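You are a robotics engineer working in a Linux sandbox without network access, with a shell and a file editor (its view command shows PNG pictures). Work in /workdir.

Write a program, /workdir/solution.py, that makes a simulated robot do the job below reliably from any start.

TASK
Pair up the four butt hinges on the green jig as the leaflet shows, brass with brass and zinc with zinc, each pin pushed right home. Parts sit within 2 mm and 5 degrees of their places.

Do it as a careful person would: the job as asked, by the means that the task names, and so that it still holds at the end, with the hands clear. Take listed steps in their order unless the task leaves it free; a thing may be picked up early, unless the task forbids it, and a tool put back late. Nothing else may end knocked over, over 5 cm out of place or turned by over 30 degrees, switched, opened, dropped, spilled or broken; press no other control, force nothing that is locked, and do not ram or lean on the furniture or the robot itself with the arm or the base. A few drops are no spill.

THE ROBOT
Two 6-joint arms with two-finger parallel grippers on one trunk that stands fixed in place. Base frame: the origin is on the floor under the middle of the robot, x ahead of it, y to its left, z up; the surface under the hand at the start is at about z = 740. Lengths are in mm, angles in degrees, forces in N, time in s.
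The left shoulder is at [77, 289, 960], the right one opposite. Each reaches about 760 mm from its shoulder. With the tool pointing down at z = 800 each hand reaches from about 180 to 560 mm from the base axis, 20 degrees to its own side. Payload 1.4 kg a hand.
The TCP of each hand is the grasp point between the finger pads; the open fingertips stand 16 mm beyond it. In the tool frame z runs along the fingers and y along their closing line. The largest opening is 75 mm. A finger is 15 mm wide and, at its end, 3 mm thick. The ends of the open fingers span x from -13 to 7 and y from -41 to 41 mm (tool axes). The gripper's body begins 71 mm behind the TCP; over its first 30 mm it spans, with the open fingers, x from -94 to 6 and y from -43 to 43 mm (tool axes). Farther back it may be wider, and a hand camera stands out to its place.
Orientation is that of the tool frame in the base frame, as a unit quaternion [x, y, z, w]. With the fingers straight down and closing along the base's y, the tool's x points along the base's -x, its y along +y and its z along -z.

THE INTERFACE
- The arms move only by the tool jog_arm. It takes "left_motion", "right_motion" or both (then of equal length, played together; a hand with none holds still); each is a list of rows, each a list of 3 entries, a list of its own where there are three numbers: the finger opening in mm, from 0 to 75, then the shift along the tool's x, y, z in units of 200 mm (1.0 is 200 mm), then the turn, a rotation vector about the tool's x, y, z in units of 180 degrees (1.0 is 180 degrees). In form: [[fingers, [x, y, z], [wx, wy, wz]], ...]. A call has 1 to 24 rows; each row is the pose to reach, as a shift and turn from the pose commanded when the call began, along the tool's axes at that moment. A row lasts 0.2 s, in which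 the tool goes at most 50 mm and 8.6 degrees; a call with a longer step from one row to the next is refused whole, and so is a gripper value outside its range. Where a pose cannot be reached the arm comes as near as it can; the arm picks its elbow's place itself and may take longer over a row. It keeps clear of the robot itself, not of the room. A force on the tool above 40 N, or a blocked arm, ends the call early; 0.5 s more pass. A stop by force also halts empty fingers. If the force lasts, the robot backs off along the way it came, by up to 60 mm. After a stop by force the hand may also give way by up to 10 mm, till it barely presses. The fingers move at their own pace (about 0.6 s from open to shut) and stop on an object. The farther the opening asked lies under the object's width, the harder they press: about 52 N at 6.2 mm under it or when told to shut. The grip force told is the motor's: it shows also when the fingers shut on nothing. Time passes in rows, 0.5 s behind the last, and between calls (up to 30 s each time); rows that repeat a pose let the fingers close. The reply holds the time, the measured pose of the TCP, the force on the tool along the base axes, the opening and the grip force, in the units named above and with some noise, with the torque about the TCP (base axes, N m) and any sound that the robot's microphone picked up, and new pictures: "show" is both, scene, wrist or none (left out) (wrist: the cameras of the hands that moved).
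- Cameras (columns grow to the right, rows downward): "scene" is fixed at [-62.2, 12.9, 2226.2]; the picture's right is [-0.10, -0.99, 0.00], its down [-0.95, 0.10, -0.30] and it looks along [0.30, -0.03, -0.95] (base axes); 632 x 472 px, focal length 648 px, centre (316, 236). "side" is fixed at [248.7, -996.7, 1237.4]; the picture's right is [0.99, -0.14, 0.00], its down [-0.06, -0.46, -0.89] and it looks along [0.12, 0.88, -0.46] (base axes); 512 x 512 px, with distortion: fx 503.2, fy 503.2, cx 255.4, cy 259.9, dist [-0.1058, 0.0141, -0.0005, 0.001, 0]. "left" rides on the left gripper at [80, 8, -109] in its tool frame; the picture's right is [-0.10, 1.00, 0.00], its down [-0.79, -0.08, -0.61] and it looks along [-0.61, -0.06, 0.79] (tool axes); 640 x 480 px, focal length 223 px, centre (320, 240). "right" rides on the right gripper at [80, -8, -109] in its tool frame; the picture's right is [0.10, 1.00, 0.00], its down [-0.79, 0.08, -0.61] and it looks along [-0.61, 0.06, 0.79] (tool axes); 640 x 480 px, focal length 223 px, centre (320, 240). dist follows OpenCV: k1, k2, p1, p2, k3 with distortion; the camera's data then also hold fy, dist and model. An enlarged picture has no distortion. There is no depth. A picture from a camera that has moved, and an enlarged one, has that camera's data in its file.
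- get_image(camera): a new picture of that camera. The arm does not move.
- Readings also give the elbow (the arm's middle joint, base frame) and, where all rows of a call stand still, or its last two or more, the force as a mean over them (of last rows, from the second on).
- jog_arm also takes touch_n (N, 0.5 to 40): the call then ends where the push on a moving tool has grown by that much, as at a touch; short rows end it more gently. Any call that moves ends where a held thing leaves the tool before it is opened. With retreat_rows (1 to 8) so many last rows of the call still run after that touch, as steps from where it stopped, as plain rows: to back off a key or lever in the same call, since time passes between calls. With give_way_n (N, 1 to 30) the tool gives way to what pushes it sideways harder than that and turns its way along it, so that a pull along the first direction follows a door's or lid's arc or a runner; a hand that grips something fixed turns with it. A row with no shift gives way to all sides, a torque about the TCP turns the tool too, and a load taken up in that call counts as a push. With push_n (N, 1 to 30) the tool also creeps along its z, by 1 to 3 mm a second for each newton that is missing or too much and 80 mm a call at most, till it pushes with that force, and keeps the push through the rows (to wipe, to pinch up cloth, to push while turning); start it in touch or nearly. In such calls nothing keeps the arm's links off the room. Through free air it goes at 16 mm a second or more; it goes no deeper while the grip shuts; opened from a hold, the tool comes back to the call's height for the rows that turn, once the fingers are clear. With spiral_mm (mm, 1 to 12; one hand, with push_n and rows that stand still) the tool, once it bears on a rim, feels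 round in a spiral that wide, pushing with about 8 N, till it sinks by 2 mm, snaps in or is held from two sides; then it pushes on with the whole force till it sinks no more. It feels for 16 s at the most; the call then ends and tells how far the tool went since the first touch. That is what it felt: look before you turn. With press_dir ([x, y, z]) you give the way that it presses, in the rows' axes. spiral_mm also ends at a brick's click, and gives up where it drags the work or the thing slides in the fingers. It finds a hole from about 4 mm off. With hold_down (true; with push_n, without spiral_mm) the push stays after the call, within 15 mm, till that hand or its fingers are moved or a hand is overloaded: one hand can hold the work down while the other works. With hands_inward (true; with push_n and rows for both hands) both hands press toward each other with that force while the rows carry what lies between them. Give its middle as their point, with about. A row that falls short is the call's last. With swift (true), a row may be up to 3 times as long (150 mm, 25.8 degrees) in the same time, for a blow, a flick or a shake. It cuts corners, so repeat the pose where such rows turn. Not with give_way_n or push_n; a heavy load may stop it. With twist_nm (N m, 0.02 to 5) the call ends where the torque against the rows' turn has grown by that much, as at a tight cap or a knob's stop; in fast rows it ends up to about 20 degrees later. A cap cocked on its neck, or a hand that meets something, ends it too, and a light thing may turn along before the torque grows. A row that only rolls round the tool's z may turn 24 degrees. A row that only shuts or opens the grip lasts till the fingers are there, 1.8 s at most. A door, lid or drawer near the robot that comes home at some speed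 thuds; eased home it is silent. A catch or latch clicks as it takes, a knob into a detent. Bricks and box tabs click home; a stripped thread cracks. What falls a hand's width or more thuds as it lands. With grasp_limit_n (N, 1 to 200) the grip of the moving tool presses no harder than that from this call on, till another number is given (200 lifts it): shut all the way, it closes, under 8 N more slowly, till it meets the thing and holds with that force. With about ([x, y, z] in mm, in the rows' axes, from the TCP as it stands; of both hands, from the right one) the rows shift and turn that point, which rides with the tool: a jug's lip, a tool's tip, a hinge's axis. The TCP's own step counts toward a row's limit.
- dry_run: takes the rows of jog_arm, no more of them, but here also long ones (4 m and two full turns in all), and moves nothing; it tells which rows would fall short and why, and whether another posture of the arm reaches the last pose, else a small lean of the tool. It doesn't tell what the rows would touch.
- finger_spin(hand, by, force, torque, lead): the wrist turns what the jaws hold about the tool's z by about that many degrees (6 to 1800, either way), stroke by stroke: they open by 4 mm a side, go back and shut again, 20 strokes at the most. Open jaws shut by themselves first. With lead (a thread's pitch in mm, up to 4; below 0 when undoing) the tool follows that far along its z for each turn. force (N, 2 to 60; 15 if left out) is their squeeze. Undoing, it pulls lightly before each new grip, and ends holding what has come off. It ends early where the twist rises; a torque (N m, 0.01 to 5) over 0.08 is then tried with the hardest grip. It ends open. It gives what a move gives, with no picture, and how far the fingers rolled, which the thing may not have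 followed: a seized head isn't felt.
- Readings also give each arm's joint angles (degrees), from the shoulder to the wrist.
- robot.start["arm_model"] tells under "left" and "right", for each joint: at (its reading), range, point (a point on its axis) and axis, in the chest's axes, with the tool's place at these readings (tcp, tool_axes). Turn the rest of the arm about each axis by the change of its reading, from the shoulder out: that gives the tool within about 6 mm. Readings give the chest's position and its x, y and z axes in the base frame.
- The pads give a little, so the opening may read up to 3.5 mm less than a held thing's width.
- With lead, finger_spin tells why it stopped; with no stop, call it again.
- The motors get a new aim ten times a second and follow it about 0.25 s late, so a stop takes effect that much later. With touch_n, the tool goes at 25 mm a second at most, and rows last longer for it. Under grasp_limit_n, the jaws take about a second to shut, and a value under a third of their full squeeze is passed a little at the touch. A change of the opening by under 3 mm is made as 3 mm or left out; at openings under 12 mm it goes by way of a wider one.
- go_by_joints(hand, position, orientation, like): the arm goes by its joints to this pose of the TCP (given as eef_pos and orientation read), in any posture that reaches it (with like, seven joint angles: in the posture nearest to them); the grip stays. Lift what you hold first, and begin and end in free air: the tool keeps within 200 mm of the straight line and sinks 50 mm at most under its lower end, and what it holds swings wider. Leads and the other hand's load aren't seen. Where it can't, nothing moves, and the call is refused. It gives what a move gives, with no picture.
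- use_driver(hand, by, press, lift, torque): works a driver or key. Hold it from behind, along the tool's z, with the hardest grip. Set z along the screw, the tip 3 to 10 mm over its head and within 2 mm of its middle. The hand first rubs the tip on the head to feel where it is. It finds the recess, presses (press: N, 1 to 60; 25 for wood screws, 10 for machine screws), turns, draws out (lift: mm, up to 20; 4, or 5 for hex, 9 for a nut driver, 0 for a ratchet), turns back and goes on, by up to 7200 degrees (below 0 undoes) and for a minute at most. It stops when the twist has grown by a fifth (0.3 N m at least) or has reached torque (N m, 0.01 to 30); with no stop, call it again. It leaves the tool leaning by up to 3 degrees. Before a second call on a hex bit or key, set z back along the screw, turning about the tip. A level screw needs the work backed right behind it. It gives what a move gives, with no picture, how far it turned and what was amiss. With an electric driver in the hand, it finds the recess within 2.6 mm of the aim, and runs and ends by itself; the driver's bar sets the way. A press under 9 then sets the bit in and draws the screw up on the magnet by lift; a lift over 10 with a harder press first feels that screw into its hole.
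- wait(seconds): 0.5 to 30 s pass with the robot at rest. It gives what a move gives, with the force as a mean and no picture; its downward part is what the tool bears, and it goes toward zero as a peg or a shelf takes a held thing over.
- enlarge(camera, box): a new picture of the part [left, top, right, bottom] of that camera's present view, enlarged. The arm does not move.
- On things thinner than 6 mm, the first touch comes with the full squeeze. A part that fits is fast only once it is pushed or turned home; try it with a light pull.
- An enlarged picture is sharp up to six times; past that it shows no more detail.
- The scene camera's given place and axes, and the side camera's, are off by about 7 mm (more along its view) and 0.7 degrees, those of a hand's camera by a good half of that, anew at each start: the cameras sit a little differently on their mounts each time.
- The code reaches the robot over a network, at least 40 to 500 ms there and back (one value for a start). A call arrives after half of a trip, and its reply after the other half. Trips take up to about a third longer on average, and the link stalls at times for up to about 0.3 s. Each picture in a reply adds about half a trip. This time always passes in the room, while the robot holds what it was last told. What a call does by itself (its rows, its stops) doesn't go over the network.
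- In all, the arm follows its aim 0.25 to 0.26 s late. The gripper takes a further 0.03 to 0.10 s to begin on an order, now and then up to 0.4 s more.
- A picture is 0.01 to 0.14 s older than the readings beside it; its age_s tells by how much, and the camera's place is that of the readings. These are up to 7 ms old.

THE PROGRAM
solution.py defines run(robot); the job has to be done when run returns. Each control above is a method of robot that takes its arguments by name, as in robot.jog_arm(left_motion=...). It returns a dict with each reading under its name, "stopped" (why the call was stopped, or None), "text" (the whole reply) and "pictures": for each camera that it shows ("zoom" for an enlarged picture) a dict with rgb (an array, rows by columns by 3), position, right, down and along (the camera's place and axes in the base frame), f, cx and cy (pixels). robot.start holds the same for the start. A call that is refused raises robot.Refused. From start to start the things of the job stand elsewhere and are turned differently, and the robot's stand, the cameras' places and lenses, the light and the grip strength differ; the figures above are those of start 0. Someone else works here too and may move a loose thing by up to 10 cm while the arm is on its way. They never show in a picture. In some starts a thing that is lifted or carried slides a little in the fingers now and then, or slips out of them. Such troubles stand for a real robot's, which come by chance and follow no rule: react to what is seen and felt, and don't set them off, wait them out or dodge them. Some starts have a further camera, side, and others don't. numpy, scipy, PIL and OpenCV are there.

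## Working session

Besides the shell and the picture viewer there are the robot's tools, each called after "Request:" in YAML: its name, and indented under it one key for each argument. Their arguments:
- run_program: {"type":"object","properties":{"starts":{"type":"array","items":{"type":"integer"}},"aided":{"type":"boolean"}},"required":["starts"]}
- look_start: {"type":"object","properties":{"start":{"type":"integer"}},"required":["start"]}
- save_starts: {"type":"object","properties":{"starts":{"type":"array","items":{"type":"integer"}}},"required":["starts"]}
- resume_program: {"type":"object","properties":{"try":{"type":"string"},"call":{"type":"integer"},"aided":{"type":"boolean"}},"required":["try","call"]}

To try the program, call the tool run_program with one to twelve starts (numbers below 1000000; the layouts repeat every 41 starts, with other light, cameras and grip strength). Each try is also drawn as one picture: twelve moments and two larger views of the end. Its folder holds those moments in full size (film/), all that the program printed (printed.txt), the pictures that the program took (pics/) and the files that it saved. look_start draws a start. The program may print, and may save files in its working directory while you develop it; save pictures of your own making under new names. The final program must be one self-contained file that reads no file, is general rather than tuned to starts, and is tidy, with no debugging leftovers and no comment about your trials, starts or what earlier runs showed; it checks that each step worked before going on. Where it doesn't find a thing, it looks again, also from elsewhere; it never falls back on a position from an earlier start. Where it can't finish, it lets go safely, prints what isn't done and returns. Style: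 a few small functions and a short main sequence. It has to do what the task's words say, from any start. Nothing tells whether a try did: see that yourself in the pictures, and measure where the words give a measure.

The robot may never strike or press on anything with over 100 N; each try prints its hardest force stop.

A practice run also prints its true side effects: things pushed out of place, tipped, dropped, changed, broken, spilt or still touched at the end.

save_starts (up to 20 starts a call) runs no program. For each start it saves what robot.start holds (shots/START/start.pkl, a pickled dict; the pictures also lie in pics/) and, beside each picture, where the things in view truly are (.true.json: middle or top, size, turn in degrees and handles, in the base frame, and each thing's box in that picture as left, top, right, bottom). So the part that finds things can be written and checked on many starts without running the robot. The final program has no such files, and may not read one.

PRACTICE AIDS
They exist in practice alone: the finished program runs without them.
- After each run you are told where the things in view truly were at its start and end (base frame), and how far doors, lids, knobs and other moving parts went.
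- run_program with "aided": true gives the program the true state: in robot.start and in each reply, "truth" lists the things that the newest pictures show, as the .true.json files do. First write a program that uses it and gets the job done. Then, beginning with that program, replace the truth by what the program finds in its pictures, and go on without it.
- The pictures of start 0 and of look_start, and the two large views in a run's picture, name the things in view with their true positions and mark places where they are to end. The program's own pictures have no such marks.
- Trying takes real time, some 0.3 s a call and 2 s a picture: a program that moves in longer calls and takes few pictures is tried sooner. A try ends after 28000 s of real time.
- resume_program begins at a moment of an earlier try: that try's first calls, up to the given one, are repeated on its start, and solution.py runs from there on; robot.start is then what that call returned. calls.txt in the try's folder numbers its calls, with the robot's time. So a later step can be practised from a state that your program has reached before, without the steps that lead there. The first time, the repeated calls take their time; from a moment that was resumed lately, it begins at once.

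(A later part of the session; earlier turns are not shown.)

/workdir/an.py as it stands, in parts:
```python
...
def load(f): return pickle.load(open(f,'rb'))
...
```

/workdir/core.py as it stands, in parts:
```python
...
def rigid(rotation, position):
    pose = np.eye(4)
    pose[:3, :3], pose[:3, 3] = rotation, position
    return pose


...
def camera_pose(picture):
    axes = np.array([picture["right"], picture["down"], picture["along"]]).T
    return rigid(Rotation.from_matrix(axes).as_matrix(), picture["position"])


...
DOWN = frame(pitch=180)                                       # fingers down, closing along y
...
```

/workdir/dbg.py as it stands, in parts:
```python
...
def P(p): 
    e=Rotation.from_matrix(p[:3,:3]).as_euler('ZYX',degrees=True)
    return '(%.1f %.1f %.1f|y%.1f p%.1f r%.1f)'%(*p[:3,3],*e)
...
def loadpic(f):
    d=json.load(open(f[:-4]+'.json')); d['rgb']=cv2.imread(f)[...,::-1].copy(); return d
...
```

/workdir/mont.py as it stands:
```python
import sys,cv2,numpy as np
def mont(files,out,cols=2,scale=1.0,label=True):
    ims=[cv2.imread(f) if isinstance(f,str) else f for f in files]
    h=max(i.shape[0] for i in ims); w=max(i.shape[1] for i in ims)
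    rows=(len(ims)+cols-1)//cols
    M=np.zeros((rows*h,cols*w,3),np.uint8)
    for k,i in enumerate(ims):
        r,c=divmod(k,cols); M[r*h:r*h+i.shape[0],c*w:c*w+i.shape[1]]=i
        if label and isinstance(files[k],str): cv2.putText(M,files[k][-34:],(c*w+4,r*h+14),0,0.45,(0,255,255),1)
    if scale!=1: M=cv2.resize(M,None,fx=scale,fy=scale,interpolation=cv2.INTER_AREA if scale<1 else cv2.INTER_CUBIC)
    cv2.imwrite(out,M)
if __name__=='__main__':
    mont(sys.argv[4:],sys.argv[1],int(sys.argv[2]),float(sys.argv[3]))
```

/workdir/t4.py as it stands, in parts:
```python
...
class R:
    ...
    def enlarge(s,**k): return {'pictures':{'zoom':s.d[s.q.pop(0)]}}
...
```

Request:
run_program:
  starts: [3001,3015,3027,32,33,34,35,36,37,38,39,40]
  aided: false

```text
start 3001: the program ran to its end; ended at 1022 s after 434 calls; force stops 0; side effects: none; picture: runs/038_start3001/film.png
truly, at the start (base frame, mm): brass two-knuckle leaf middle [318.0, 194.0, 747.0], turned 97.0 degrees; brass one-knuckle leaf middle [285.0, 329.0, 747.0], turned -153.0 degrees; brass hinge pin middle [515.0, 454.0, 766.0], turned -100.0 degrees; brass two-knuckle leaf middle [405.0, 479.0, 747.0], turned -64.0 degrees; brass one-knuckle leaf middle [278.0, 509.0, 747.0], turned 135.0 degrees; brass hinge pin middle [506.0, 405.0, 766.0], turned -100.0 degrees; zinc two-knuckle leaf middle [361.0, -174.0, 747.0], turned -102.0 degrees; zinc one-knuckle leaf middle [303.0, -19.0, 747.0], turned 96.0 degrees; zinc hinge pin middle [578.0, -200.0, 766.0], turned -122.0 degrees; zinc two-knuckle leaf middle [362.0, -290.0, 747.0], turned -106.0 degrees; zinc one-knuckle leaf middle [268.0, -278.0, 747.0], turned -174.0 degrees; zinc hinge pin middle [551.0,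 -242.0, 766.0], turned -122.0 degrees; zinc pin rest middle [569.0, -224.0, 753.0], turned -122.0 degrees; butt hinge leaflet middle [618.0, 121.0, 873.0], turned -89.0 degrees; brass pin rest middle [516.0, 429.0, 753.0], turned -100.0 degrees
truly, at the end (base frame, mm): brass two-knuckle leaf middle [435.0, 279.0, 777.0], turned -89.0 degrees; brass one-knuckle leaf middle [435.0, 240.0, 777.0], turned -90.0 degrees; brass hinge pin middle [427.0, 153.0, 777.0], turned -89.0 degrees; brass two-knuckle leaf middle [435.0, 173.0, 777.0], turned -90.0 degrees; brass one-knuckle leaf middle [435.0, 134.0, 777.0], turned -90.0 degrees; brass hinge pin middle [427.0, 259.0, 777.0], turned -89.0 degrees; zinc two-knuckle leaf middle [435.0, 67.0, 777.0], turned -89.0 degrees; zinc one-knuckle leaf middle [435.0, 28.0, 777.0], turned -90.0 degrees; zinc hinge pin middle [427.0, 47.0, 777.0], turned -89.0 degrees; zinc two-knuckle leaf middle [435.0, -39.0, 777.0], turned -90.0 degrees; zinc one-knuckle leaf middle [435.0, -78.0, 777.0], turned -90.0 degrees; zinc hinge pin middle [427.0, -59.0, 777.0], turned -90.0 degrees; brass pin rest middle [516.0, 428.0, 753.0], turned -99.0 degrees
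station 1, brass one-knuckle leaf: stopped in row 14 (left hand): the held thing left the tool; the commanded pose is now the measured one
station 1, brass one-knuckle leaf: it is not where it was
station 4, zinc one-knuckle leaf: it is not in the fingers

start 3015: the program ran to its end; ended at 786 s after 349 calls; force stops 0; side effects: none; picture: runs/038_start3015/film.png
truly, at the start (base frame, mm): brass two-knuckle leaf middle [388.0, 373.0, 747.0], turned -64.0 degrees; brass one-knuckle leaf middle [283.0, 166.0, 747.0], turned -27.0 degrees; brass hinge pin middle [543.0, 379.0, 766.0], turned -85.0 degrees; brass two-knuckle leaf middle [423.0, 508.0, 747.0], turned -90.0 degrees; brass one-knuckle leaf middle [268.0, 444.0, 747.0], turned 17.0 degrees; brass hinge pin middle [547.0, 329.0, 766.0], turned -85.0 degrees; zinc two-knuckle leaf middle [298.0, -43.0, 747.0], turned 46.0 degrees; zinc one-knuckle leaf middle [328.0, -261.0, 747.0], turned -90.0 degrees; zinc hinge pin middle [583.0, -246.0, 766.0], turned -102.0 degrees; zinc two-knuckle leaf middle [372.0, -373.0, 747.0], turned -133.0 degrees; zinc one-knuckle leaf middle [262.0, -358.0, 747.0], turned -4.0 degrees; zinc hinge pin middle [573.0, -295.0, 766.0], turned -102.0 degrees; brass pin rest middle [550.0, 355.0, 753.0], turned -85.0 degrees; zinc pin rest middle [584.0, -272.0, 753.0], turned -102.0 degrees
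truly, at the end (base frame, mm): brass two-knuckle leaf middle [435.0, 229.0, 777.0], turned -89.0 degrees; brass one-knuckle leaf middle [435.0, 190.0, 777.0], turned -90.0 degrees; brass hinge pin middle [427.0, 103.0, 777.0], turned -90.0 degrees; brass two-knuckle leaf middle [435.0, 123.0, 777.0], turned -89.0 degrees; brass one-knuckle leaf middle [435.0, 84.0, 777.0], turned -90.0 degrees; brass hinge pin middle [427.0, 209.0, 777.0], turned -90.0 degrees; zinc two-knuckle leaf middle [435.0, 17.0, 777.0], turned -90.0 degrees; zinc one-knuckle leaf middle [435.0, -22.0, 777.0], turned -90.0 degrees; zinc hinge pin middle [427.0, -3.0, 777.0], turned -90.0 degrees; zinc two-knuckle leaf middle [435.0, -89.0, 777.0], turned -90.0 degrees; zinc one-knuckle leaf middle [435.0, -128.0, 777.0], turned -90.0 degrees; zinc hinge pin middle [427.0, -109.0, 777.0], turned -90.0 degrees

start 3027: the program ran to its end; ended at 764 s after 406 calls; force stops 0; side effects: none; picture: runs/038_start3027/film.png
truly, at the start (base frame, mm): brass two-knuckle leaf middle [438.0, 288.0, 747.0], turned -100.0 degrees; brass one-knuckle leaf middle [380.0, 169.0, 747.0], turned -61.0 degrees; brass hinge pin middle [558.0, 327.0, 766.0], turned -62.0 degrees; brass two-knuckle leaf middle [458.0, 498.0, 747.0], turned -121.0 degrees; brass one-knuckle leaf middle [444.0, 384.0, 747.0], turned 21.0 degrees; brass hinge pin middle [581.0, 283.0, 766.0], turned -62.0 degrees; zinc two-knuckle leaf middle [453.0, -312.0, 747.0], turned -126.0 degrees; zinc one-knuckle leaf middle [361.0, -184.0, 747.0], turned -93.0 degrees; zinc hinge pin middle [587.0, -315.0, 766.0], turned -102.0 degrees; zinc two-knuckle leaf middle [547.0, -464.0, 747.0], turned -149.0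 degrees; zinc one-knuckle leaf middle [322.0, -291.0, 747.0], turned -2.0 degrees; zinc hinge pin middle [576.0, -364.0, 766.0], turned -102.0 degrees; brass pin rest middle [574.0, 308.0, 753.0], turned -62.0 degrees; zinc pin rest middle [587.0, -341.0, 753.0], turned -102.0 degrees
truly, at the end (base frame, mm): brass two-knuckle leaf middle [485.0, 179.0, 777.0], turned -89.0 degrees; brass one-knuckle leaf middle [485.0, 140.0, 777.0], turned -90.0 degrees; brass hinge pin middle [477.0, 53.0, 777.0], turned -90.0 degrees; brass two-knuckle leaf middle [485.0, 73.0, 777.0], turned -89.0 degrees; brass one-knuckle leaf middle [485.0, 34.0, 777.0], turned -90.0 degrees; brass hinge pin middle [477.0, 159.0, 777.0], turned -90.0 degrees; zinc two-knuckle leaf middle [485.0, -33.0, 777.0], turned -90.0 degrees; zinc one-knuckle leaf middle [485.0, -72.0, 777.0], turned -90.0 degrees; zinc hinge pin middle [477.0, -53.0, 777.0], turned -90.0 degrees; zinc two-knuckle leaf middle [485.0, -139.0, 777.0], turned -89.0 degrees; zinc one-knuckle leaf middle [485.0, -178.0, 777.0], turned -90.0 degrees; zinc hinge pin middle [477.0, -159.0, 777.0], turned -89.0 degrees

start 32: the program ran to its end; ended at 788 s after 375 calls; force stops 0; side effects: none; picture: runs/038_start32/film.png
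truly, at the start (base frame, mm): brass two-knuckle leaf middle [450.0, 324.0, 747.0], turned -103.0 degrees; brass one-knuckle leaf middle [318.0, 205.0, 747.0], turned -56.0 degrees; brass hinge pin middle [567.0, 376.0, 766.0], turned -84.0 degrees; brass two-knuckle leaf middle [451.0, 451.0, 747.0], turned -37.0 degrees; brass one-knuckle leaf middle [333.0, 331.0, 747.0], turned 74.0 degrees; brass hinge pin middle [572.0, 327.0, 766.0], turned -84.0 degrees; zinc two-knuckle leaf middle [408.0, -312.0, 747.0], turned -77.0 degrees; zinc one-knuckle leaf middle [292.0, -160.0, 747.0], turned -23.0 degrees; zinc hinge pin middle [552.0, -280.0, 766.0], turned -83.0 degrees; zinc two-knuckle leaf middle [422.0, -459.0, 747.0], turned -108.0 degrees; zinc one-knuckle leaf middle [292.0, -293.0, 747.0], turned 177.0 degrees; zinc hinge pin middle [559.0, -330.0, 766.0], turned -83.0 degrees; zinc pin rest middle [561.0, -304.0, 753.0], turned -83.0 degrees; brass pin rest middle [575.0, 352.0, 753.0], turned -84.0 degrees
truly, at the end (base frame, mm): brass two-knuckle leaf middle [485.0, 179.0, 777.0], turned -89.0 degrees; brass one-knuckle leaf middle [485.0, 140.0, 777.0], turned -90.0 degrees; brass hinge pin middle [477.0, 53.0, 777.0], turned -89.0 degrees; brass two-knuckle leaf middle [485.0, 73.0, 777.0], turned -89.0 degrees; brass one-knuckle leaf middle [485.0, 34.0, 777.0], turned -90.0 degrees; brass hinge pin middle [477.0, 159.0, 777.0], turned -89.0 degrees; zinc two-knuckle leaf middle [485.0, -33.0, 777.0], turned -89.0 degrees; zinc one-knuckle leaf middle [485.0, -72.0, 777.0], turned -90.0 degrees; zinc hinge pin middle [477.0, -53.0, 777.0], turned -89.0 degrees; zinc two-knuckle leaf middle [485.0, -139.0, 777.0], turned -89.0 degrees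; zinc one-knuckle leaf middle [485.0, -178.0, 777.0], turned -90.0 degrees; zinc hinge pin middle [477.0, -159.0, 777.0], turned -89.0 degrees

start 33: the program ran to its end; ended at 851 s after 368 calls; force stops 0; side effects: none; picture: runs/038_start33/film.png
truly, at the start (base frame, mm): brass two-knuckle leaf middle [296.0, 77.0, 747.0], turned -61.0 degrees; brass one-knuckle leaf middle [312.0, 180.0, 747.0], turned 167.0 degrees; brass hinge pin middle [544.0, 362.0, 766.0], turned -100.0 degrees; brass two-knuckle leaf middle [411.0, 275.0, 747.0], turned -71.0 degrees; brass one-knuckle leaf middle [250.0, 326.0, 747.0], turned 163.0 degrees; brass hinge pin middle [535.0, 312.0, 766.0], turned -100.0 degrees; zinc two-knuckle leaf middle [413.0, -298.0, 747.0], turned -81.0 degrees; zinc one-knuckle leaf middle [308.0, -312.0, 747.0], turned -118.0 degrees; zinc hinge pin middle [547.0, -236.0, 766.0], turned -95.0 degrees; zinc two-knuckle leaf middle [523.0, -491.0, 747.0], turned 104.0 degrees; zinc one-knuckle leaf middle [393.0, -450.0, 747.0], turned -172.0 degrees; zinc hinge pin middle [543.0, -286.0, 766.0], turned -95.0 degrees; brass pin rest middle [545.0, 336.0, 753.0], turned -100.0 degrees; zinc pin rest middle [551.0, -261.0, 753.0], turned -95.0 degrees
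truly, at the end (base frame, mm): brass two-knuckle leaf middle [435.0, 178.0, 777.0], turned -89.0 degrees; brass one-knuckle leaf middle [435.0, 140.0, 777.0], turned -90.0 degrees; brass hinge pin middle [427.0, 53.0, 777.0], turned -90.0 degrees; brass two-knuckle leaf middle [435.0, 72.0, 777.0], turned -89.0 degrees; brass one-knuckle leaf middle [435.0, 34.0, 777.0], turned -90.0 degrees; brass hinge pin middle [427.0, 159.0, 777.0], turned -89.0 degrees; zinc two-knuckle leaf middle [435.0, -34.0, 777.0], turned -90.0 degrees; zinc one-knuckle leaf middle [435.0, -72.0, 777.0], turned -90.0 degrees; zinc hinge pin middle [427.0, -53.0, 777.0], turned -90.0 degrees; zinc two-knuckle leaf middle [435.0, -140.0, 777.0], turned -89.0 degrees; zinc one-knuckle leaf middle [435.0, -178.0, 777.0], turned -90.0 degrees; zinc hinge pin middle [427.0, -159.0, 777.0], turned -90.0 degrees

start 34: the program ran to its end; ended at 803 s after 355 calls; force stops 0; side effects: none; picture: runs/038_start34/film.png
truly, at the start (base frame, mm): brass two-knuckle leaf middle [438.0, 288.0, 747.0], turned -100.0 degrees; brass one-knuckle leaf middle [380.0, 168.0, 747.0], turned -61.0 degrees; brass hinge pin middle [558.0, 327.0, 766.0], turned -62.0 degrees; brass two-knuckle leaf middle [459.0, 498.0, 747.0], turned -121.0 degrees; brass one-knuckle leaf middle [444.0, 383.0, 747.0], turned 21.0 degrees; brass hinge pin middle [581.0, 283.0, 766.0], turned -62.0 degrees; zinc two-knuckle leaf middle [453.0, -312.0, 747.0], turned -126.0 degrees; zinc one-knuckle leaf middle [361.0, -184.0, 747.0], turned -93.0 degrees; zinc hinge pin middle [587.0, -315.0, 766.0], turned -102.0 degrees; zinc two-knuckle leaf middle [546.0, -464.0, 747.0], turned -149.0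 degrees; zinc one-knuckle leaf middle [322.0, -291.0, 747.0], turned -2.0 degrees; zinc hinge pin middle [576.0, -364.0, 766.0], turned -102.0 degrees; brass pin rest middle [574.0, 307.0, 753.0], turned -62.0 degrees; zinc pin rest middle [587.0, -341.0, 753.0], turned -102.0 degrees
truly, at the end (base frame, mm): brass two-knuckle leaf middle [485.0, 178.0, 777.0], turned -89.0 degrees; brass one-knuckle leaf middle [485.0, 140.0, 777.0], turned -90.0 degrees; brass hinge pin middle [477.0, 53.0, 777.0], turned -89.0 degrees; brass two-knuckle leaf middle [485.0, 72.0, 777.0], turned -89.0 degrees; brass one-knuckle leaf middle [485.0, 34.0, 777.0], turned -90.0 degrees; zinc two-knuckle leaf middle [485.0, -34.0, 777.0], turned -89.0 degrees; zinc one-knuckle leaf middle [485.0, -72.0, 777.0], turned -90.0 degrees; zinc hinge pin middle [477.0, -53.0, 777.0], turned -90.0 degrees; zinc two-knuckle leaf middle [485.0, -140.0, 777.0], turned -89.0 degrees; zinc one-knuckle leaf middle [485.0, -179.0, 777.0], turned -90.0 degrees; zinc hinge pin middle [477.0, -159.0, 777.0], turned -89.0 degrees
station 3, zinc two-knuckle leaf: it is not where it was

start 35: the program ran to its end; ended at 813 s after 394 calls; force stops 0; side effects: none; picture: runs/038_start35/film.png
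truly, at the start (base frame, mm): brass two-knuckle leaf middle [390.0, 220.0, 747.0], turned -93.0 degrees; brass one-knuckle leaf middle [255.0, 64.0, 747.0], turned 57.0 degrees; brass hinge pin middle [492.0, 335.0, 766.0], turned -80.0 degrees; brass two-knuckle leaf middle [387.0, 351.0, 747.0], turned 17.0 degrees; brass one-knuckle leaf middle [274.0, 377.0, 747.0], turned -95.0 degrees; brass hinge pin middle [501.0, 285.0, 766.0], turned -80.0 degrees; zinc two-knuckle leaf middle [452.0, -388.0, 747.0], turned 12.0 degrees; zinc one-knuckle leaf middle [351.0, -307.0, 747.0], turned -109.0 degrees; zinc hinge pin middle [565.0, -351.0, 766.0], turned -85.0 degrees; zinc two-knuckle leaf middle [438.0, -492.0, 747.0], turned -61.0 degrees; zinc one-knuckle leaf middle [279.0, -418.0, 747.0], turned -70.0 degrees; zinc hinge pin middle [570.0, -401.0, 766.0], turned -85.0 degrees; brass pin rest middle [502.0, 311.0, 753.0], turned -80.0 degrees; zinc pin rest middle [573.0, -375.0, 753.0], turned -85.0 degrees; butt hinge leaflet middle [682.0, -27.0, 873.0], turned -78.0 degrees
truly, at the end (base frame, mm): brass two-knuckle leaf middle [435.0, 128.0, 777.0], turned -90.0 degrees; brass one-knuckle leaf middle [435.0, 90.0, 777.0], turned -90.0 degrees; brass hinge pin middle [427.0, 3.0, 777.0], turned -90.0 degrees; brass two-knuckle leaf middle [435.0, 22.0, 777.0], turned -89.0 degrees; brass one-knuckle leaf middle [435.0, -16.0, 777.0], turned -90.0 degrees; brass hinge pin middle [427.0, 109.0, 777.0], turned -89.0 degrees; zinc two-knuckle leaf middle [435.0, -83.0, 777.0], turned -90.0 degrees; zinc one-knuckle leaf middle [435.0, -122.0, 777.0], turned -90.0 degrees; zinc hinge pin middle [427.0, -103.0, 777.0], turned -90.0 degrees; zinc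 two-knuckle leaf middle [435.0, -190.0, 777.0], turned -89.0 degrees; zinc one-knuckle leaf middle [435.0, -228.0, 777.0], turned -91.0 degrees; zinc hinge pin middle [427.0, -209.0, 777.0], turned -90.0 degrees
station 3, zinc two-knuckle leaf: stopped in row 7 (right hand): the held thing left the tool; the commanded pose is now the measured one
station 3, zinc two-knuckle leaf: it is not where it was
station 2, brass one-knuckle leaf: it is not in the fingers

start 36: the program ran to its end; ended at 820 s after 386 calls; force stops 0; side effects: none; picture: runs/038_start36/film.png
truly, at the start (base frame, mm): brass two-knuckle leaf middle [421.0, 237.0, 747.0], turned -96.0 degrees; brass one-knuckle leaf middle [311.0, 142.0, 747.0], turned 173.0 degrees; brass hinge pin middle [546.0, 335.0, 766.0], turned -122.0 degrees; brass two-knuckle leaf middle [393.0, 384.0, 747.0], turned -5.0 degrees; brass one-knuckle leaf middle [272.0, 412.0, 747.0], turned -95.0 degrees; brass hinge pin middle [520.0, 293.0, 766.0], turned -122.0 degrees; zinc two-knuckle leaf middle [386.0, -371.0, 747.0], turned -94.0 degrees; zinc one-knuckle leaf middle [276.0, -296.0, 747.0], turned 160.0 degrees; zinc hinge pin middle [534.0, -281.0, 766.0], turned -103.0 degrees; zinc two-knuckle leaf middle [489.0, -514.0, 747.0], turned 20.0 degrees; zinc one-knuckle leaf middle [401.0, -523.0, 747.0], turned -169.0 degrees; zinc hinge pin middle [523.0, -330.0, 766.0], turned -103.0 degrees; zinc pin rest middle [533.0, -306.0, 753.0], turned -103.0 degrees; brass pin rest middle [538.0, 311.0, 753.0], turned -122.0 degrees
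truly, at the end (base frame, mm): brass two-knuckle leaf middle [435.0, 128.0, 777.0], turned -90.0 degrees; brass one-knuckle leaf middle [435.0, 90.0, 777.0], turned -90.0 degrees; brass hinge pin middle [427.0, 3.0, 777.0], turned -90.0 degrees; brass two-knuckle leaf middle [435.0, 22.0, 777.0], turned -90.0 degrees; brass one-knuckle leaf middle [435.0, -16.0, 777.0], turned -90.0 degrees; brass hinge pin middle [427.0, 109.0, 777.0], turned -90.0 degrees; zinc two-knuckle leaf middle [435.0, -84.0, 777.0], turned -89.0 degrees; zinc one-knuckle leaf middle [435.0, -122.0, 777.0], turned -90.0 degrees; zinc hinge pin middle [427.0, -103.0, 777.0], turned -90.0 degrees; zinc two-knuckle leaf middle [435.0, -190.0, 777.0], turned -89.0 degrees; zinc one-knuckle leaf middle [435.0, -228.0, 777.0], turned -91.0 degrees; zinc hinge pin middle [427.0, -209.0, 777.0], turned -90.0 degrees
station 4, zinc two-knuckle leaf: it is not where it was

start 37: the program ran to its end; ended at 1044 s after 480 calls; force stops 2, the hardest at 40 N; side effects: none; picture: runs/038_start37/film.png
truly, at the start (base frame, mm): brass two-knuckle leaf middle [378.0, 243.0, 747.0], turned -104.0 degrees; brass one-knuckle leaf middle [298.0, 95.0, 747.0], turned 4.0 degrees; brass hinge pin middle [508.0, 269.0, 766.0], turned -96.0 degrees; brass two-knuckle leaf middle [377.0, 365.0, 747.0], turned -69.0 degrees; brass one-knuckle leaf middle [260.0, 256.0, 747.0], turned -179.0 degrees; brass hinge pin middle [503.0, 219.0, 766.0], turned -96.0 degrees; zinc two-knuckle leaf middle [398.0, -368.0, 747.0], turned -101.0 degrees; zinc one-knuckle leaf middle [277.0, -202.0, 747.0], turned -86.0 degrees; zinc hinge pin middle [514.0, -336.0, 766.0], turned -102.0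 degrees; zinc two-knuckle leaf middle [512.0, -528.0, 747.0], turned 33.0 degrees; zinc one-knuckle leaf middle [328.0, -496.0, 747.0], turned -64.0 degrees; zinc hinge pin middle [504.0, -385.0, 766.0], turned -102.0 degrees; zinc pin rest middle [514.0, -361.0, 753.0], turned -102.0 degrees; brass pin rest middle [511.0, 244.0, 753.0], turned -96.0 degrees
truly, at the end (base frame, mm): brass two-knuckle leaf middle [435.0, 128.0, 777.0], turned -89.0 degrees; brass one-knuckle leaf middle [435.0, 90.0, 777.0], turned -90.0 degrees; brass hinge pin middle [427.0, 3.0, 777.0], turned -89.0 degrees; brass two-knuckle leaf middle [435.0, 22.0, 777.0], turned -89.0 degrees; brass one-knuckle leaf middle [435.0, -16.0, 777.0], turned -90.0 degrees; brass hinge pin middle [427.0, 109.0, 777.0], turned -90.0 degrees; zinc two-knuckle leaf middle [435.0, -83.0, 777.0], turned -90.0 degrees; zinc one-knuckle leaf middle [435.0, -122.0, 777.0], turned -90.0 degrees; zinc hinge pin middle [427.0, -103.0, 777.0], turned -90.0 degrees; zinc two-knuckle leaf middle [435.0, -190.0, 777.0], turned -89.0 degrees; zinc one-knuckle leaf middle [435.0, -228.0, 777.0], turned -90.0 degrees; zinc hinge pin middle [427.0, -209.0, 777.0], turned -90.0 degrees; zinc pin rest middle [514.0, -361.0, 753.0], turned -102.0 degrees
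station 2, brass two-knuckle leaf: it is not where it was
station 4, zinc two-knuckle leaf: stopped in row 4 (right hand): the force on the tool passed its limit at 40 N (the readings are from after the stop); the commanded pose is now the measured one

start 38: the program ran to its end; ended at 876 s after 419 calls; force stops 0; side effects: none; picture: runs/038_start38/film.png
truly, at the start (base frame, mm): brass two-knuckle leaf middle [408.0, 318.0, 747.0], turned -91.0 degrees; brass one-knuckle leaf middle [341.0, 175.0, 747.0], turned -177.0 degrees; brass hinge pin middle [638.0, 303.0, 766.0], turned -80.0 degrees; brass two-knuckle leaf middle [541.0, 411.0, 747.0], turned 43.0 degrees; brass one-knuckle leaf middle [317.0, 406.0, 747.0], turned -165.0 degrees; brass hinge pin middle [647.0, 254.0, 766.0], turned -80.0 degrees; zinc two-knuckle leaf middle [424.0, -298.0, 747.0], turned -77.0 degrees; zinc one-knuckle leaf middle [312.0, -187.0, 747.0], turned -55.0 degrees; zinc hinge pin middle [548.0, -316.0, 766.0], turned -91.0 degrees; zinc two-knuckle leaf middle [440.0, -425.0, 747.0], turned 104.0 degrees; zinc one-knuckle leaf middle [286.0, -330.0, 747.0], turned -125.0 degrees; zinc hinge pin middle [547.0, -366.0, 766.0], turned -91.0 degrees; zinc pin rest middle [553.0, -341.0, 753.0], turned -91.0 degrees; butt hinge leaflet middle [703.0, -21.0, 873.0], turned -89.0 degrees; brass pin rest middle [648.0, 279.0, 753.0], turned -80.0 degrees
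truly, at the end (base frame, mm): brass two-knuckle leaf middle [435.0, 178.0, 777.0], turned -90.0 degrees; brass one-knuckle leaf middle [435.0, 140.0, 777.0], turned -90.0 degrees; brass hinge pin middle [427.0, 53.0, 777.0], turned -89.0 degrees; brass two-knuckle leaf middle [435.0, 72.0, 777.0], turned -89.0 degrees; brass one-knuckle leaf middle [435.0, 34.0, 777.0], turned -90.0 degrees; brass hinge pin middle [427.0, 159.0, 777.0], turned -90.0 degrees; zinc two-knuckle leaf middle [435.0, -33.0, 777.0], turned -90.0 degrees; zinc one-knuckle leaf middle [435.0, -72.0, 777.0], turned -90.0 degrees; zinc hinge pin middle [427.0, -53.0, 777.0], turned -90.0 degrees; zinc two-knuckle leaf middle [435.0, -140.0, 777.0], turned -89.0 degrees; zinc one-knuckle leaf middle [435.0, -178.0, 777.0], turned -90.0 degrees; zinc hinge pin middle [427.0, -159.0, 777.0], turned -90.0 degrees

start 39: the program ran to its end; ended at 828 s after 430 calls; force stops 0; side effects: none; picture: runs/038_start39/film.png
truly, at the start (base frame, mm): brass two-knuckle leaf middle [380.0, 341.0, 747.0], turned 151.0 degrees; brass one-knuckle leaf middle [294.0, 220.0, 747.0], turned -140.0 degrees; brass hinge pin middle [526.0, 433.0, 766.0], turned -63.0 degrees; brass two-knuckle leaf middle [355.0, 478.0, 747.0], turned 1.0 degrees; brass one-knuckle leaf middle [273.0, 326.0, 747.0], turned -71.0 degrees; brass hinge pin middle [548.0, 389.0, 766.0], turned -63.0 degrees; zinc two-knuckle leaf middle [389.0, -266.0, 747.0], turned 144.0 degrees; zinc one-knuckle leaf middle [275.0, -133.0, 747.0], turned -91.0 degrees; zinc hinge pin middle [535.0, -215.0, 766.0], turned -79.0 degrees; zinc two-knuckle leaf middle [449.0, -407.0, 747.0], turned -151.0 degrees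; zinc one-knuckle leaf middle [302.0, -407.0, 747.0], turned -167.0 degrees; zinc hinge pin middle [544.0, -264.0, 766.0], turned -79.0 degrees; zinc pin rest middle [545.0, -238.0, 753.0], turned -79.0 degrees; butt hinge leaflet middle [674.0, 91.0, 873.0], turned -91.0 degrees; brass pin rest middle [542.0, 413.0, 753.0], turned -63.0 degrees
truly, at the end (base frame, mm): brass two-knuckle leaf middle [435.0, 229.0, 777.0], turned -89.0 degrees; brass one-knuckle leaf middle [435.0, 190.0, 777.0], turned -90.0 degrees; brass hinge pin middle [427.0, 103.0, 777.0], turned -89.0 degrees; brass two-knuckle leaf middle [435.0, 123.0, 777.0], turned -89.0 degrees; brass one-knuckle leaf middle [435.0, 84.0, 777.0], turned -90.0 degrees; brass hinge pin middle [427.0, 209.0, 777.0], turned -89.0 degrees; zinc two-knuckle leaf middle [435.0, 17.0, 777.0], turned -90.0 degrees; zinc one-knuckle leaf middle [435.0, -22.0, 777.0], turned -90.0 degrees; zinc hinge pin middle [427.0, -3.0, 777.0], turned -90.0 degrees; zinc two-knuckle leaf middle [435.0, -89.0, 777.0], turned -89.0 degrees; zinc one-knuckle leaf middle [435.0, -128.0, 777.0], turned -90.0 degrees; zinc hinge pin middle [427.0, -109.0, 777.0], turned -90.0 degrees

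start 40: the program ran to its end; ended at 852 s after 368 calls; force stops 0; side effects: none; picture: runs/038_start40/film.png
truly, at the start (base frame, mm): brass two-knuckle leaf middle [440.0, 295.0, 747.0], turned 5.0 degrees; brass one-knuckle leaf middle [311.0, 149.0, 747.0], turned -100.0 degrees; brass hinge pin middle [577.0, 343.0, 766.0], turned -105.0 degrees; brass two-knuckle leaf middle [439.0, 404.0, 747.0], turned -174.0 degrees; brass one-knuckle leaf middle [295.0, 439.0, 747.0], turned -135.0 degrees; brass hinge pin middle [564.0, 294.0, 766.0], turned -105.0 degrees; zinc two-knuckle leaf middle [459.0, -295.0, 747.0], turned 79.0 degrees; zinc one-knuckle leaf middle [304.0, -304.0, 747.0], turned -53.0 degrees; zinc hinge pin middle [585.0, -297.0, 766.0], turned -93.0 degrees; zinc two-knuckle leaf middle [482.0, -452.0, 747.0], turned 165.0 degrees; zinc one-knuckle leaf middle [284.0, -450.0, 747.0], turned 161.0 degrees; zinc hinge pin middle [582.0, -347.0, 766.0], turned -93.0 degrees; brass pin rest middle [576.0, 317.0, 753.0], turned -105.0 degrees; zinc pin rest middle [589.0, -322.0, 753.0], turned -93.0 degrees; butt hinge leaflet middle [708.0, -7.0, 873.0], turned -73.0 degrees
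truly, at the end (base frame, mm): brass two-knuckle leaf middle [435.0, 178.0, 777.0], turned -89.0 degrees; brass one-knuckle leaf middle [435.0, 140.0, 777.0], turned -90.0 degrees; brass hinge pin middle [427.0, 53.0, 777.0], turned -89.0 degrees; brass two-knuckle leaf middle [435.0, 72.0, 777.0], turned -89.0 degrees; brass one-knuckle leaf middle [435.0, 34.0, 777.0], turned -90.0 degrees; brass hinge pin middle [427.0, 159.0, 777.0], turned -89.0 degrees; zinc two-knuckle leaf middle [435.0, -34.0, 777.0], turned -89.0 degrees; zinc one-knuckle leaf middle [435.0, -72.0, 777.0], turned -90.0 degrees; zinc hinge pin middle [427.0, -53.0, 777.0], turned -90.0 degrees; zinc two-knuckle leaf middle [435.0, -140.0, 777.0], turned -89.0 degrees; zinc one-knuckle leaf middle [435.0, -179.0, 777.0], turned -90.0 degrees; zinc hinge pin middle [427.0, -159.0, 777.0], turned -90.0 degrees
```

```bash
cd /workdir; ls runs/038_start34/film; cat runs/038_start34/printed.txt; ls runs/038_start34/pics | tail -4; grep -n -i "stop\|limit" runs/038_start37/calls.txt | cut -c1-260; head -3 runs/038_start37/calls.txt | cut -c1-300
```

```text
00_0s.png
01_37s.png
02_81s.png
03_111s.png
04_149s.png
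05_187s.png
06_244s.png
07_308s.png
08_391s.png
09_519s.png
10_648s.png
11_803s.png
station 3, zinc two-knuckle leaf: it is not where it was
393_zoom.json
393_zoom.png
398_zoom.json
398_zoom.png
1 0.9 s jog_arm
2 3.8 s jog_arm
3 4.8 s jog_arm
```

View /workdir/runs/038_start34/film.png

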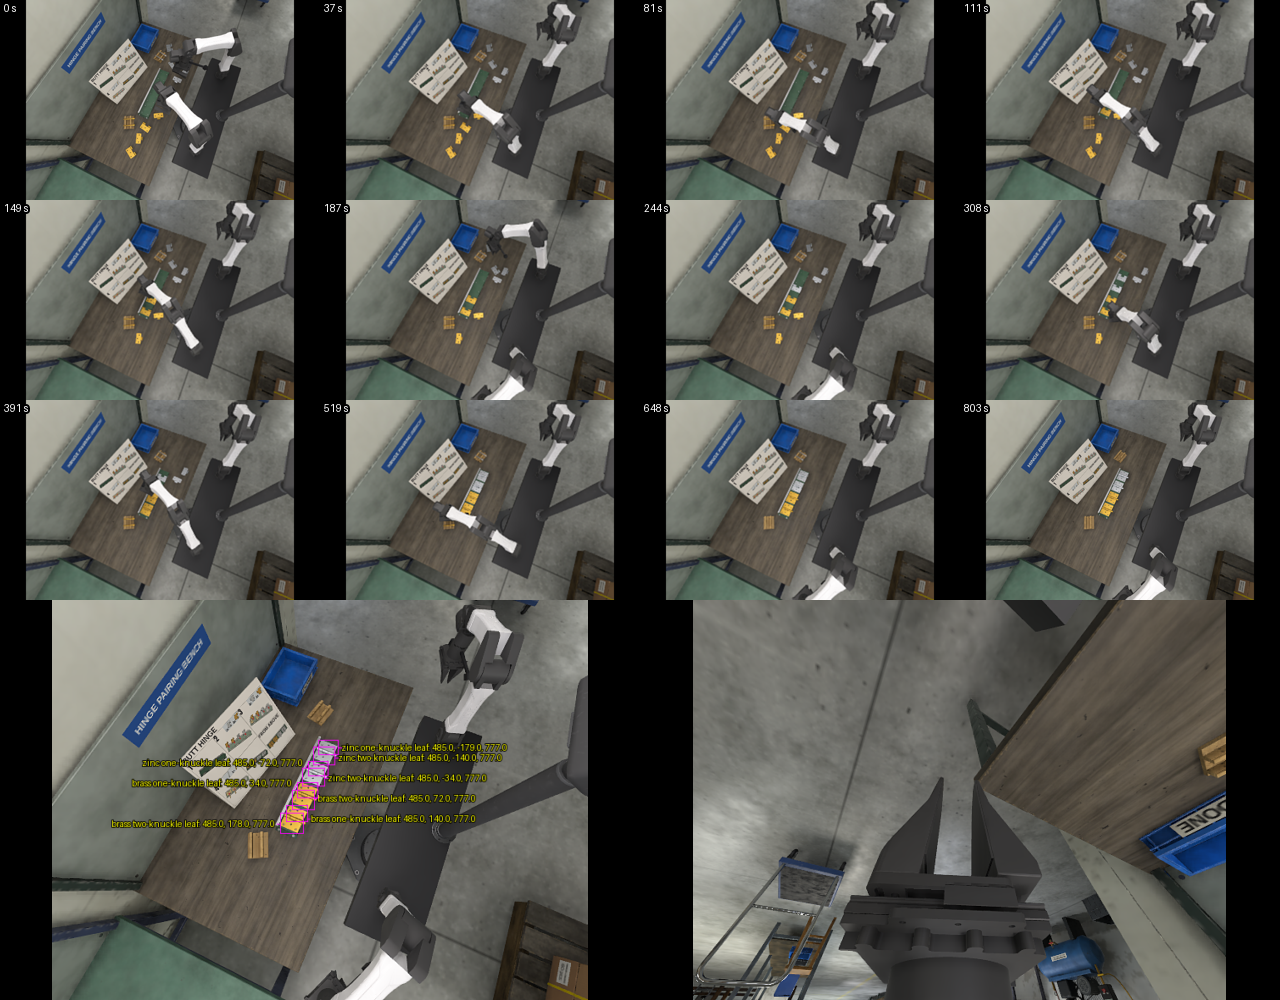

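```bash
cd /workdir; cat > z55.py <<'E'
import glob,json,cv2,numpy as np
fs=sorted(glob.glob('runs/038_start34/pics/*_zoom.json'))
rows=[(f,json.load(open(f))) for f in fs]
scene=[i for i,(f,d) in enumerate(rows) if d['position'][2]>1800]
# the last pictures before each of the last three surveys, and the very last
surv=[i for i in scene if i-1 not in scene][-3:]
pick=[rows[i-1][0] for i in surv[:2]]+[rows[surv[-1]][0]]
print(pick,[np.round(json.load(open(f))['position']).tolist() for f in pick])
ims=[cv2.resize(cv2.imread(f[:-5]+'.png'),(640,480)) for f in pick]
end=cv2.imread('runs/038_start34/film/11_803s.png'); print(end.shape)
ims.append(cv2.resize(end[150:290,210:397],(640,480),interpolation=cv2.INTER_CUBIC))
cv2.imwrite('m.png',np.vstack([np.hstack(ims[:2]),np.hstack(ims[2:])]))
E
python3 z55.py
```

```text
['runs/038_start34/pics/299_zoom.json', 'runs/038_start34/pics/332_zoom.json', 'runs/038_start34/pics/368_zoom.json'] [[335.0, 170.0, 918.0], [332.0, 62.0, 917.0], [279.0, 361.0, 1880.0]]
(400, 640, 3)
```

View /workdir/m.png

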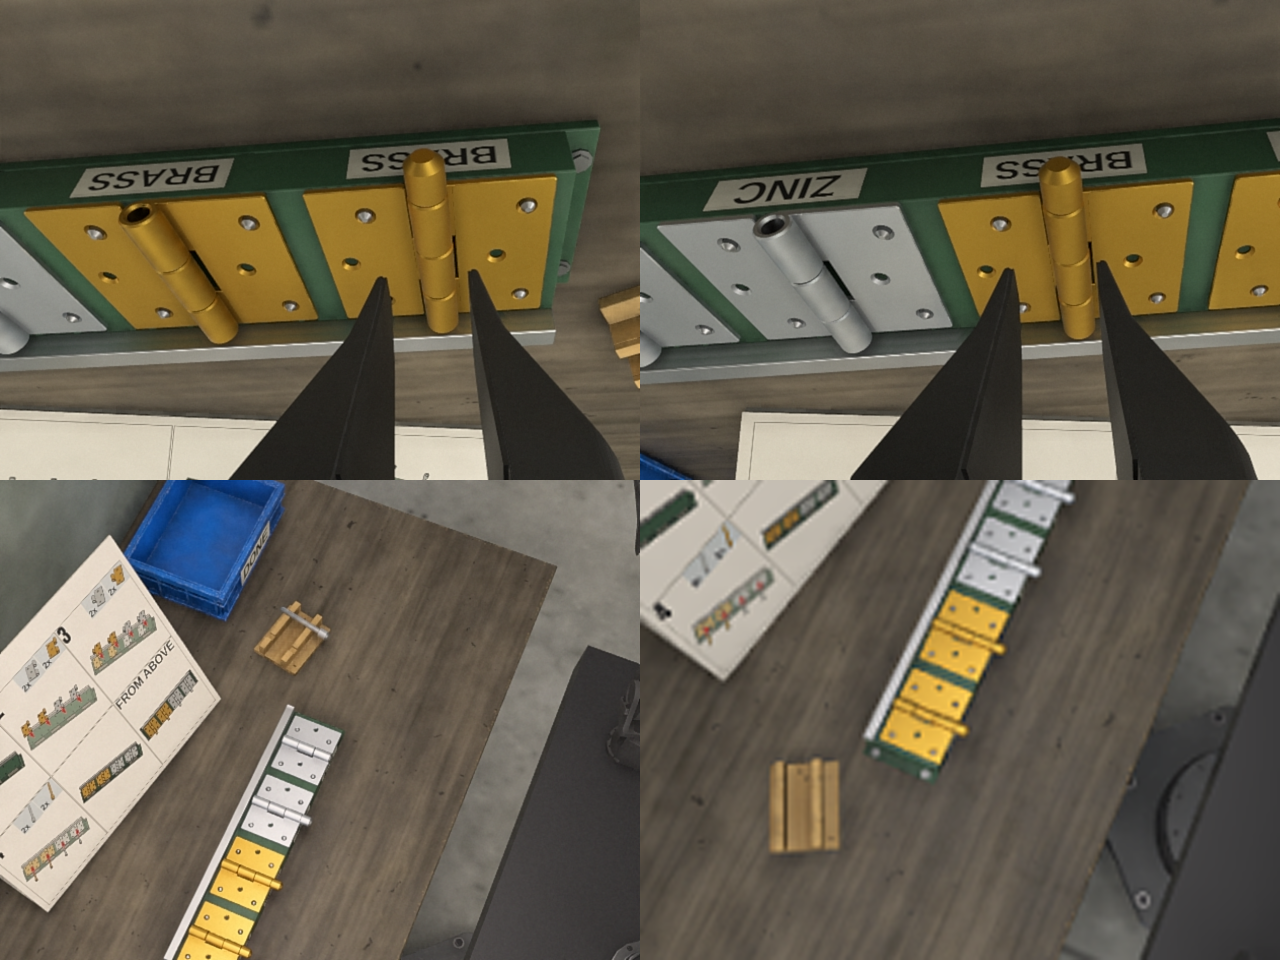

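```bash
cd /workdir; cat > z56.py <<'E'
import glob,json,numpy as np
fs=sorted(glob.glob('runs/038_start37/pics/*_zoom.json'))
print(json.load(open(fs[0])).keys())
for f in fs:
    d=json.load(open(f)); n=int(f.split('/')[-1][:3])
    if 60<n<200: print(n,np.round(d['position']).astype(int).tolist() if d['position'][2]<1500 else 'scene',end=' | ')
E
python3 z56.py; echo; sed -n 85,175p runs/038_start37/calls.txt | awk '{printf "%s:%s:%s ",$1,$2,substr($4,1,3)}'; ls runs/038_start37/film
```

```text
dict_keys(['position', 'right', 'down', 'along', 'f', 'cx', 'cy', 'age_s'])
62 [298, 325, 886] | 66 scene | 70 [387, 364, 886] | 73 [386, 362, 858] | 78 [387, 361, 900] | 82 [344, 8, 884] | 84 [346, 6, 887] | 86 [345, 5, 874] | 90 [348, 4, 922] | 94 scene | 98 [314, -377, 883] | 101 [307, -383, 858] | 106 [306, -383, 900] | 109 [342, -111, 884] | 112 [342, -104, 882] | 114 [341, -104, 871] | 117 [344, -103, 921] | 121 scene | 125 [471, -449, 879] | 128 [470, -456, 858] | 132 [469, -455, 893] | 136 [575, -476, 861] | 146 scene | 150 [453, -578, 902] | 154 [454, -594, 862] | 159 [455, -596, 905] | 162 [340, -214, 887] | 164 [346, -213, 879] | 166 [346, -213, 870] | 170 [348, -211, 918] | 173 scene | 178 [277, 206, 884] | 181 [279, 199, 858] | 185 [279, 198, 904] | 188 [340, 197, 877] | 196 [216, 16, 888] | 199 [210, 23, 860] | 
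85:225.2:jog 86:228.0:jog 87:228.3:enl 88:232.3:jog 89:232.6:enl 90:234.8:jog 91:235.1:enl 92:236.8:jog 93:238.6:jog 94:238.9:enl 95:240.4:jog 96:245.8:jog 97:246.1:enl 98:257.9:jog 99:259.1:jog 100:259.4:enl 101:262.7:jog 102:265.5:jog 103:265.8:enl 104:268.0:jog 105:269.0:jog 106:271.4:jog 107:271.7:enl 108:276.1:jog 109:277.3:jog 110:277.6:enl 111:280.8:jog 112:282.5:jog 113:284.5:jog 114:285.9:jog 115:289.1:jog 116:291.2:jog 117:293.0:jog 118:298.2:jog 119:298.5:enl 120:311.4:jog 121:312.6:jog 122:312.9:enl 123:316.2:jog 124:319.0:jog 125:321.8:jog 126:322.1:enl 127:324.1:jog 128:325.7:jog 129:328.1:jog 130:328.4:enl 131:334.0:jog 132:336.8:jog 133:337.1:enl 134:341.2:jog 135:341.6:enl 136:343.6:jog 137:343.9:enl 138:345.8:jog 139:347.7:jog 140:347.9:enl 141:349.4:jog 142:354.0:jog 143:354.4:enl 144:367.1:jog 145:368.3:jog 146:369.5:jog 147:369.8:enl 148:373.1:jog 149:375.9:jog 150:376.2:enl 151:378.2:jog 152:379.8:jog 153:382.2:jog 154:382.5:enl 155:385.1:jog 156:386.3:jog 157:386.6:enl 158:389.4:jog 159:391.4:jog 160:393.3:jog 161:399.0:jog 162:402.4:jog 163:403.6:jog 164:403.9:enl 165:407.1:jog 166:407.4:enl 167:409.4:jog 168:411.0:jog 169:413.4:jog 170:413.7:enl 171:418.3:jog 172:421.1:jog 173:421.4:enl 174:424.7:jog 175:425.0:enl 00_0s.png
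01_40s.png
02_93s.png
03_123s.png
04_189s.png
05_246s.png
06_346s.png
07_430s.png
08_596s.png
09_737s.png
10_960s.png
11_1044s.png
```

View /workdir/runs/038_start37/film.png

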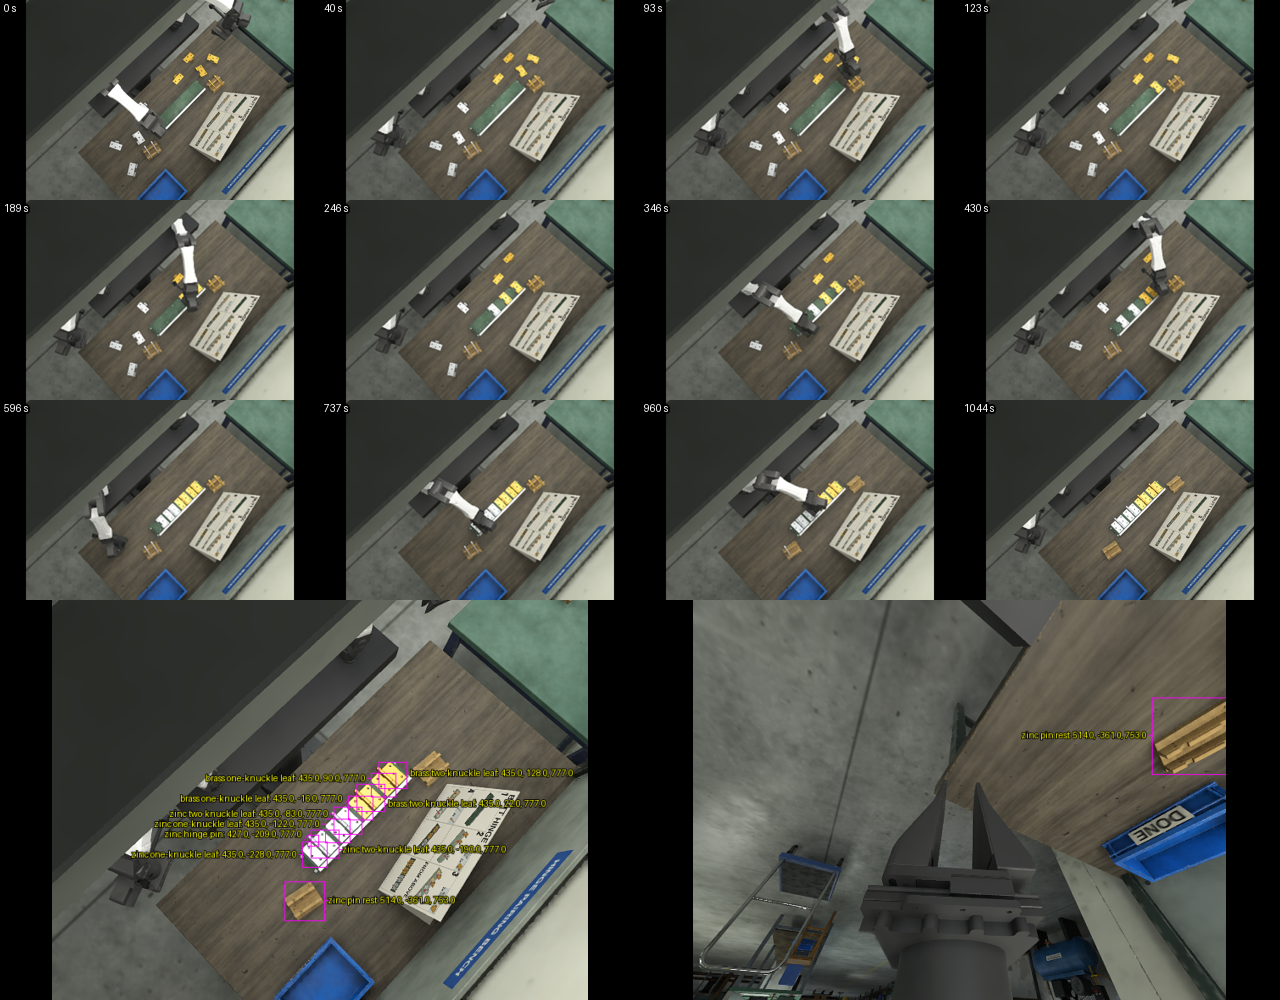

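```bash
cd /workdir/runs/038_start37/pics; python3 /workdir/mont.py /workdir/m.png 3 0.66 121_zoom.png 125_zoom.png 132_zoom.png 136_zoom.png 146_zoom.png 150_zoom.png; cd /workdir; python3 - <<'E'
from dbg import *
for n in (125,128,132,136,150):
    d=loadpic(f'runs/038_start37/pics/{n}_zoom.png'); c=camera_pose(d)
    m=rigid(Rotation.from_matrix(np.array([[.1,1,0],[-.79,.08,-.61],[-.61,.06,.79]]).T).as_matrix(),(80,-8,-109))
    print(n,P(c@inv(m)@inv(DOWN)))
E
```

```text
125 (541.8 -535.3 801.4|y-55.9 p-18.8 r1.3)
128 (541.1 -543.4 782.0|y-55.7 p-19.7 r0.6)
132 (537.3 -541.7 814.6|y-55.7 p-18.5 r-0.3)
136 (502.4 -554.9 777.4|y-138.8 p-15.5 r1.8)
150 (534.2 -514.9 813.3|y44.1 p-12.9 r-10.2)
```

View /workdir/m.png

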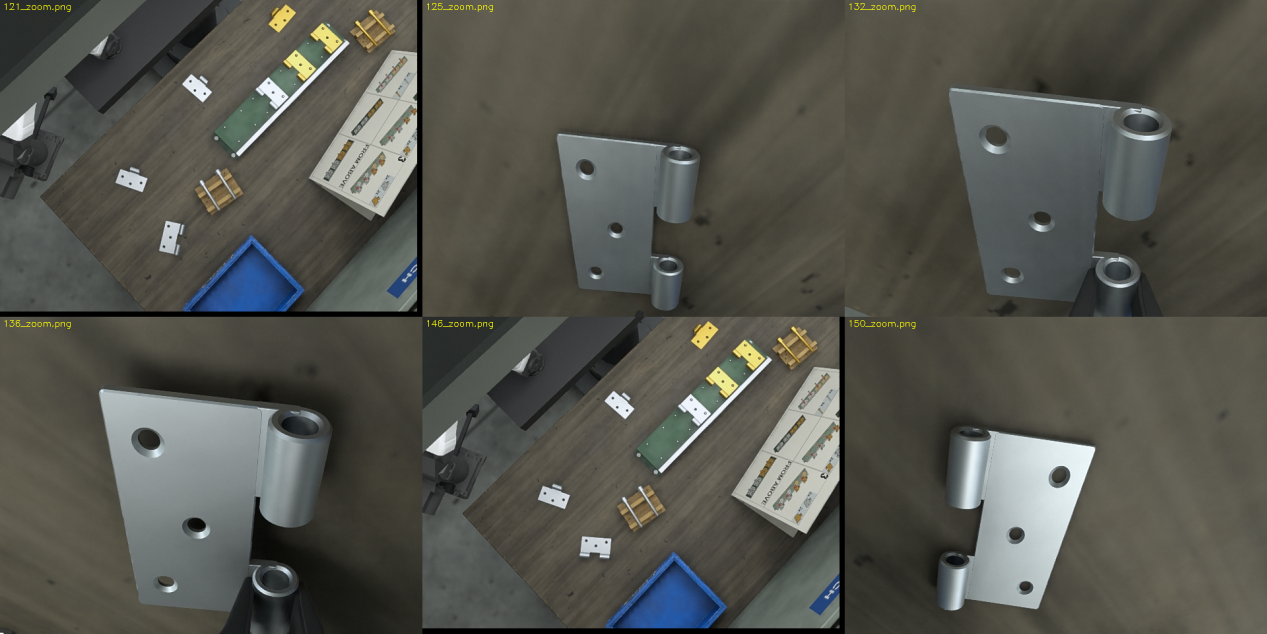

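```bash
cd /workdir; cat > solution.py <<'E'
def run(robot):
    print(robot.start.get("stopped"))
    print("\n".join(l for l in robot.start["text"].splitlines() if not l.startswith("left_") and not l.startswith("chest"))[:900])
    print(robot.start.get("arm_model", {}).get("right", {}).get("range"))
    robot.enlarge(camera="scene", box=[60, 150, 420, 400])
    robot.get_image(camera="right")
E
```

```text
(no output)
```

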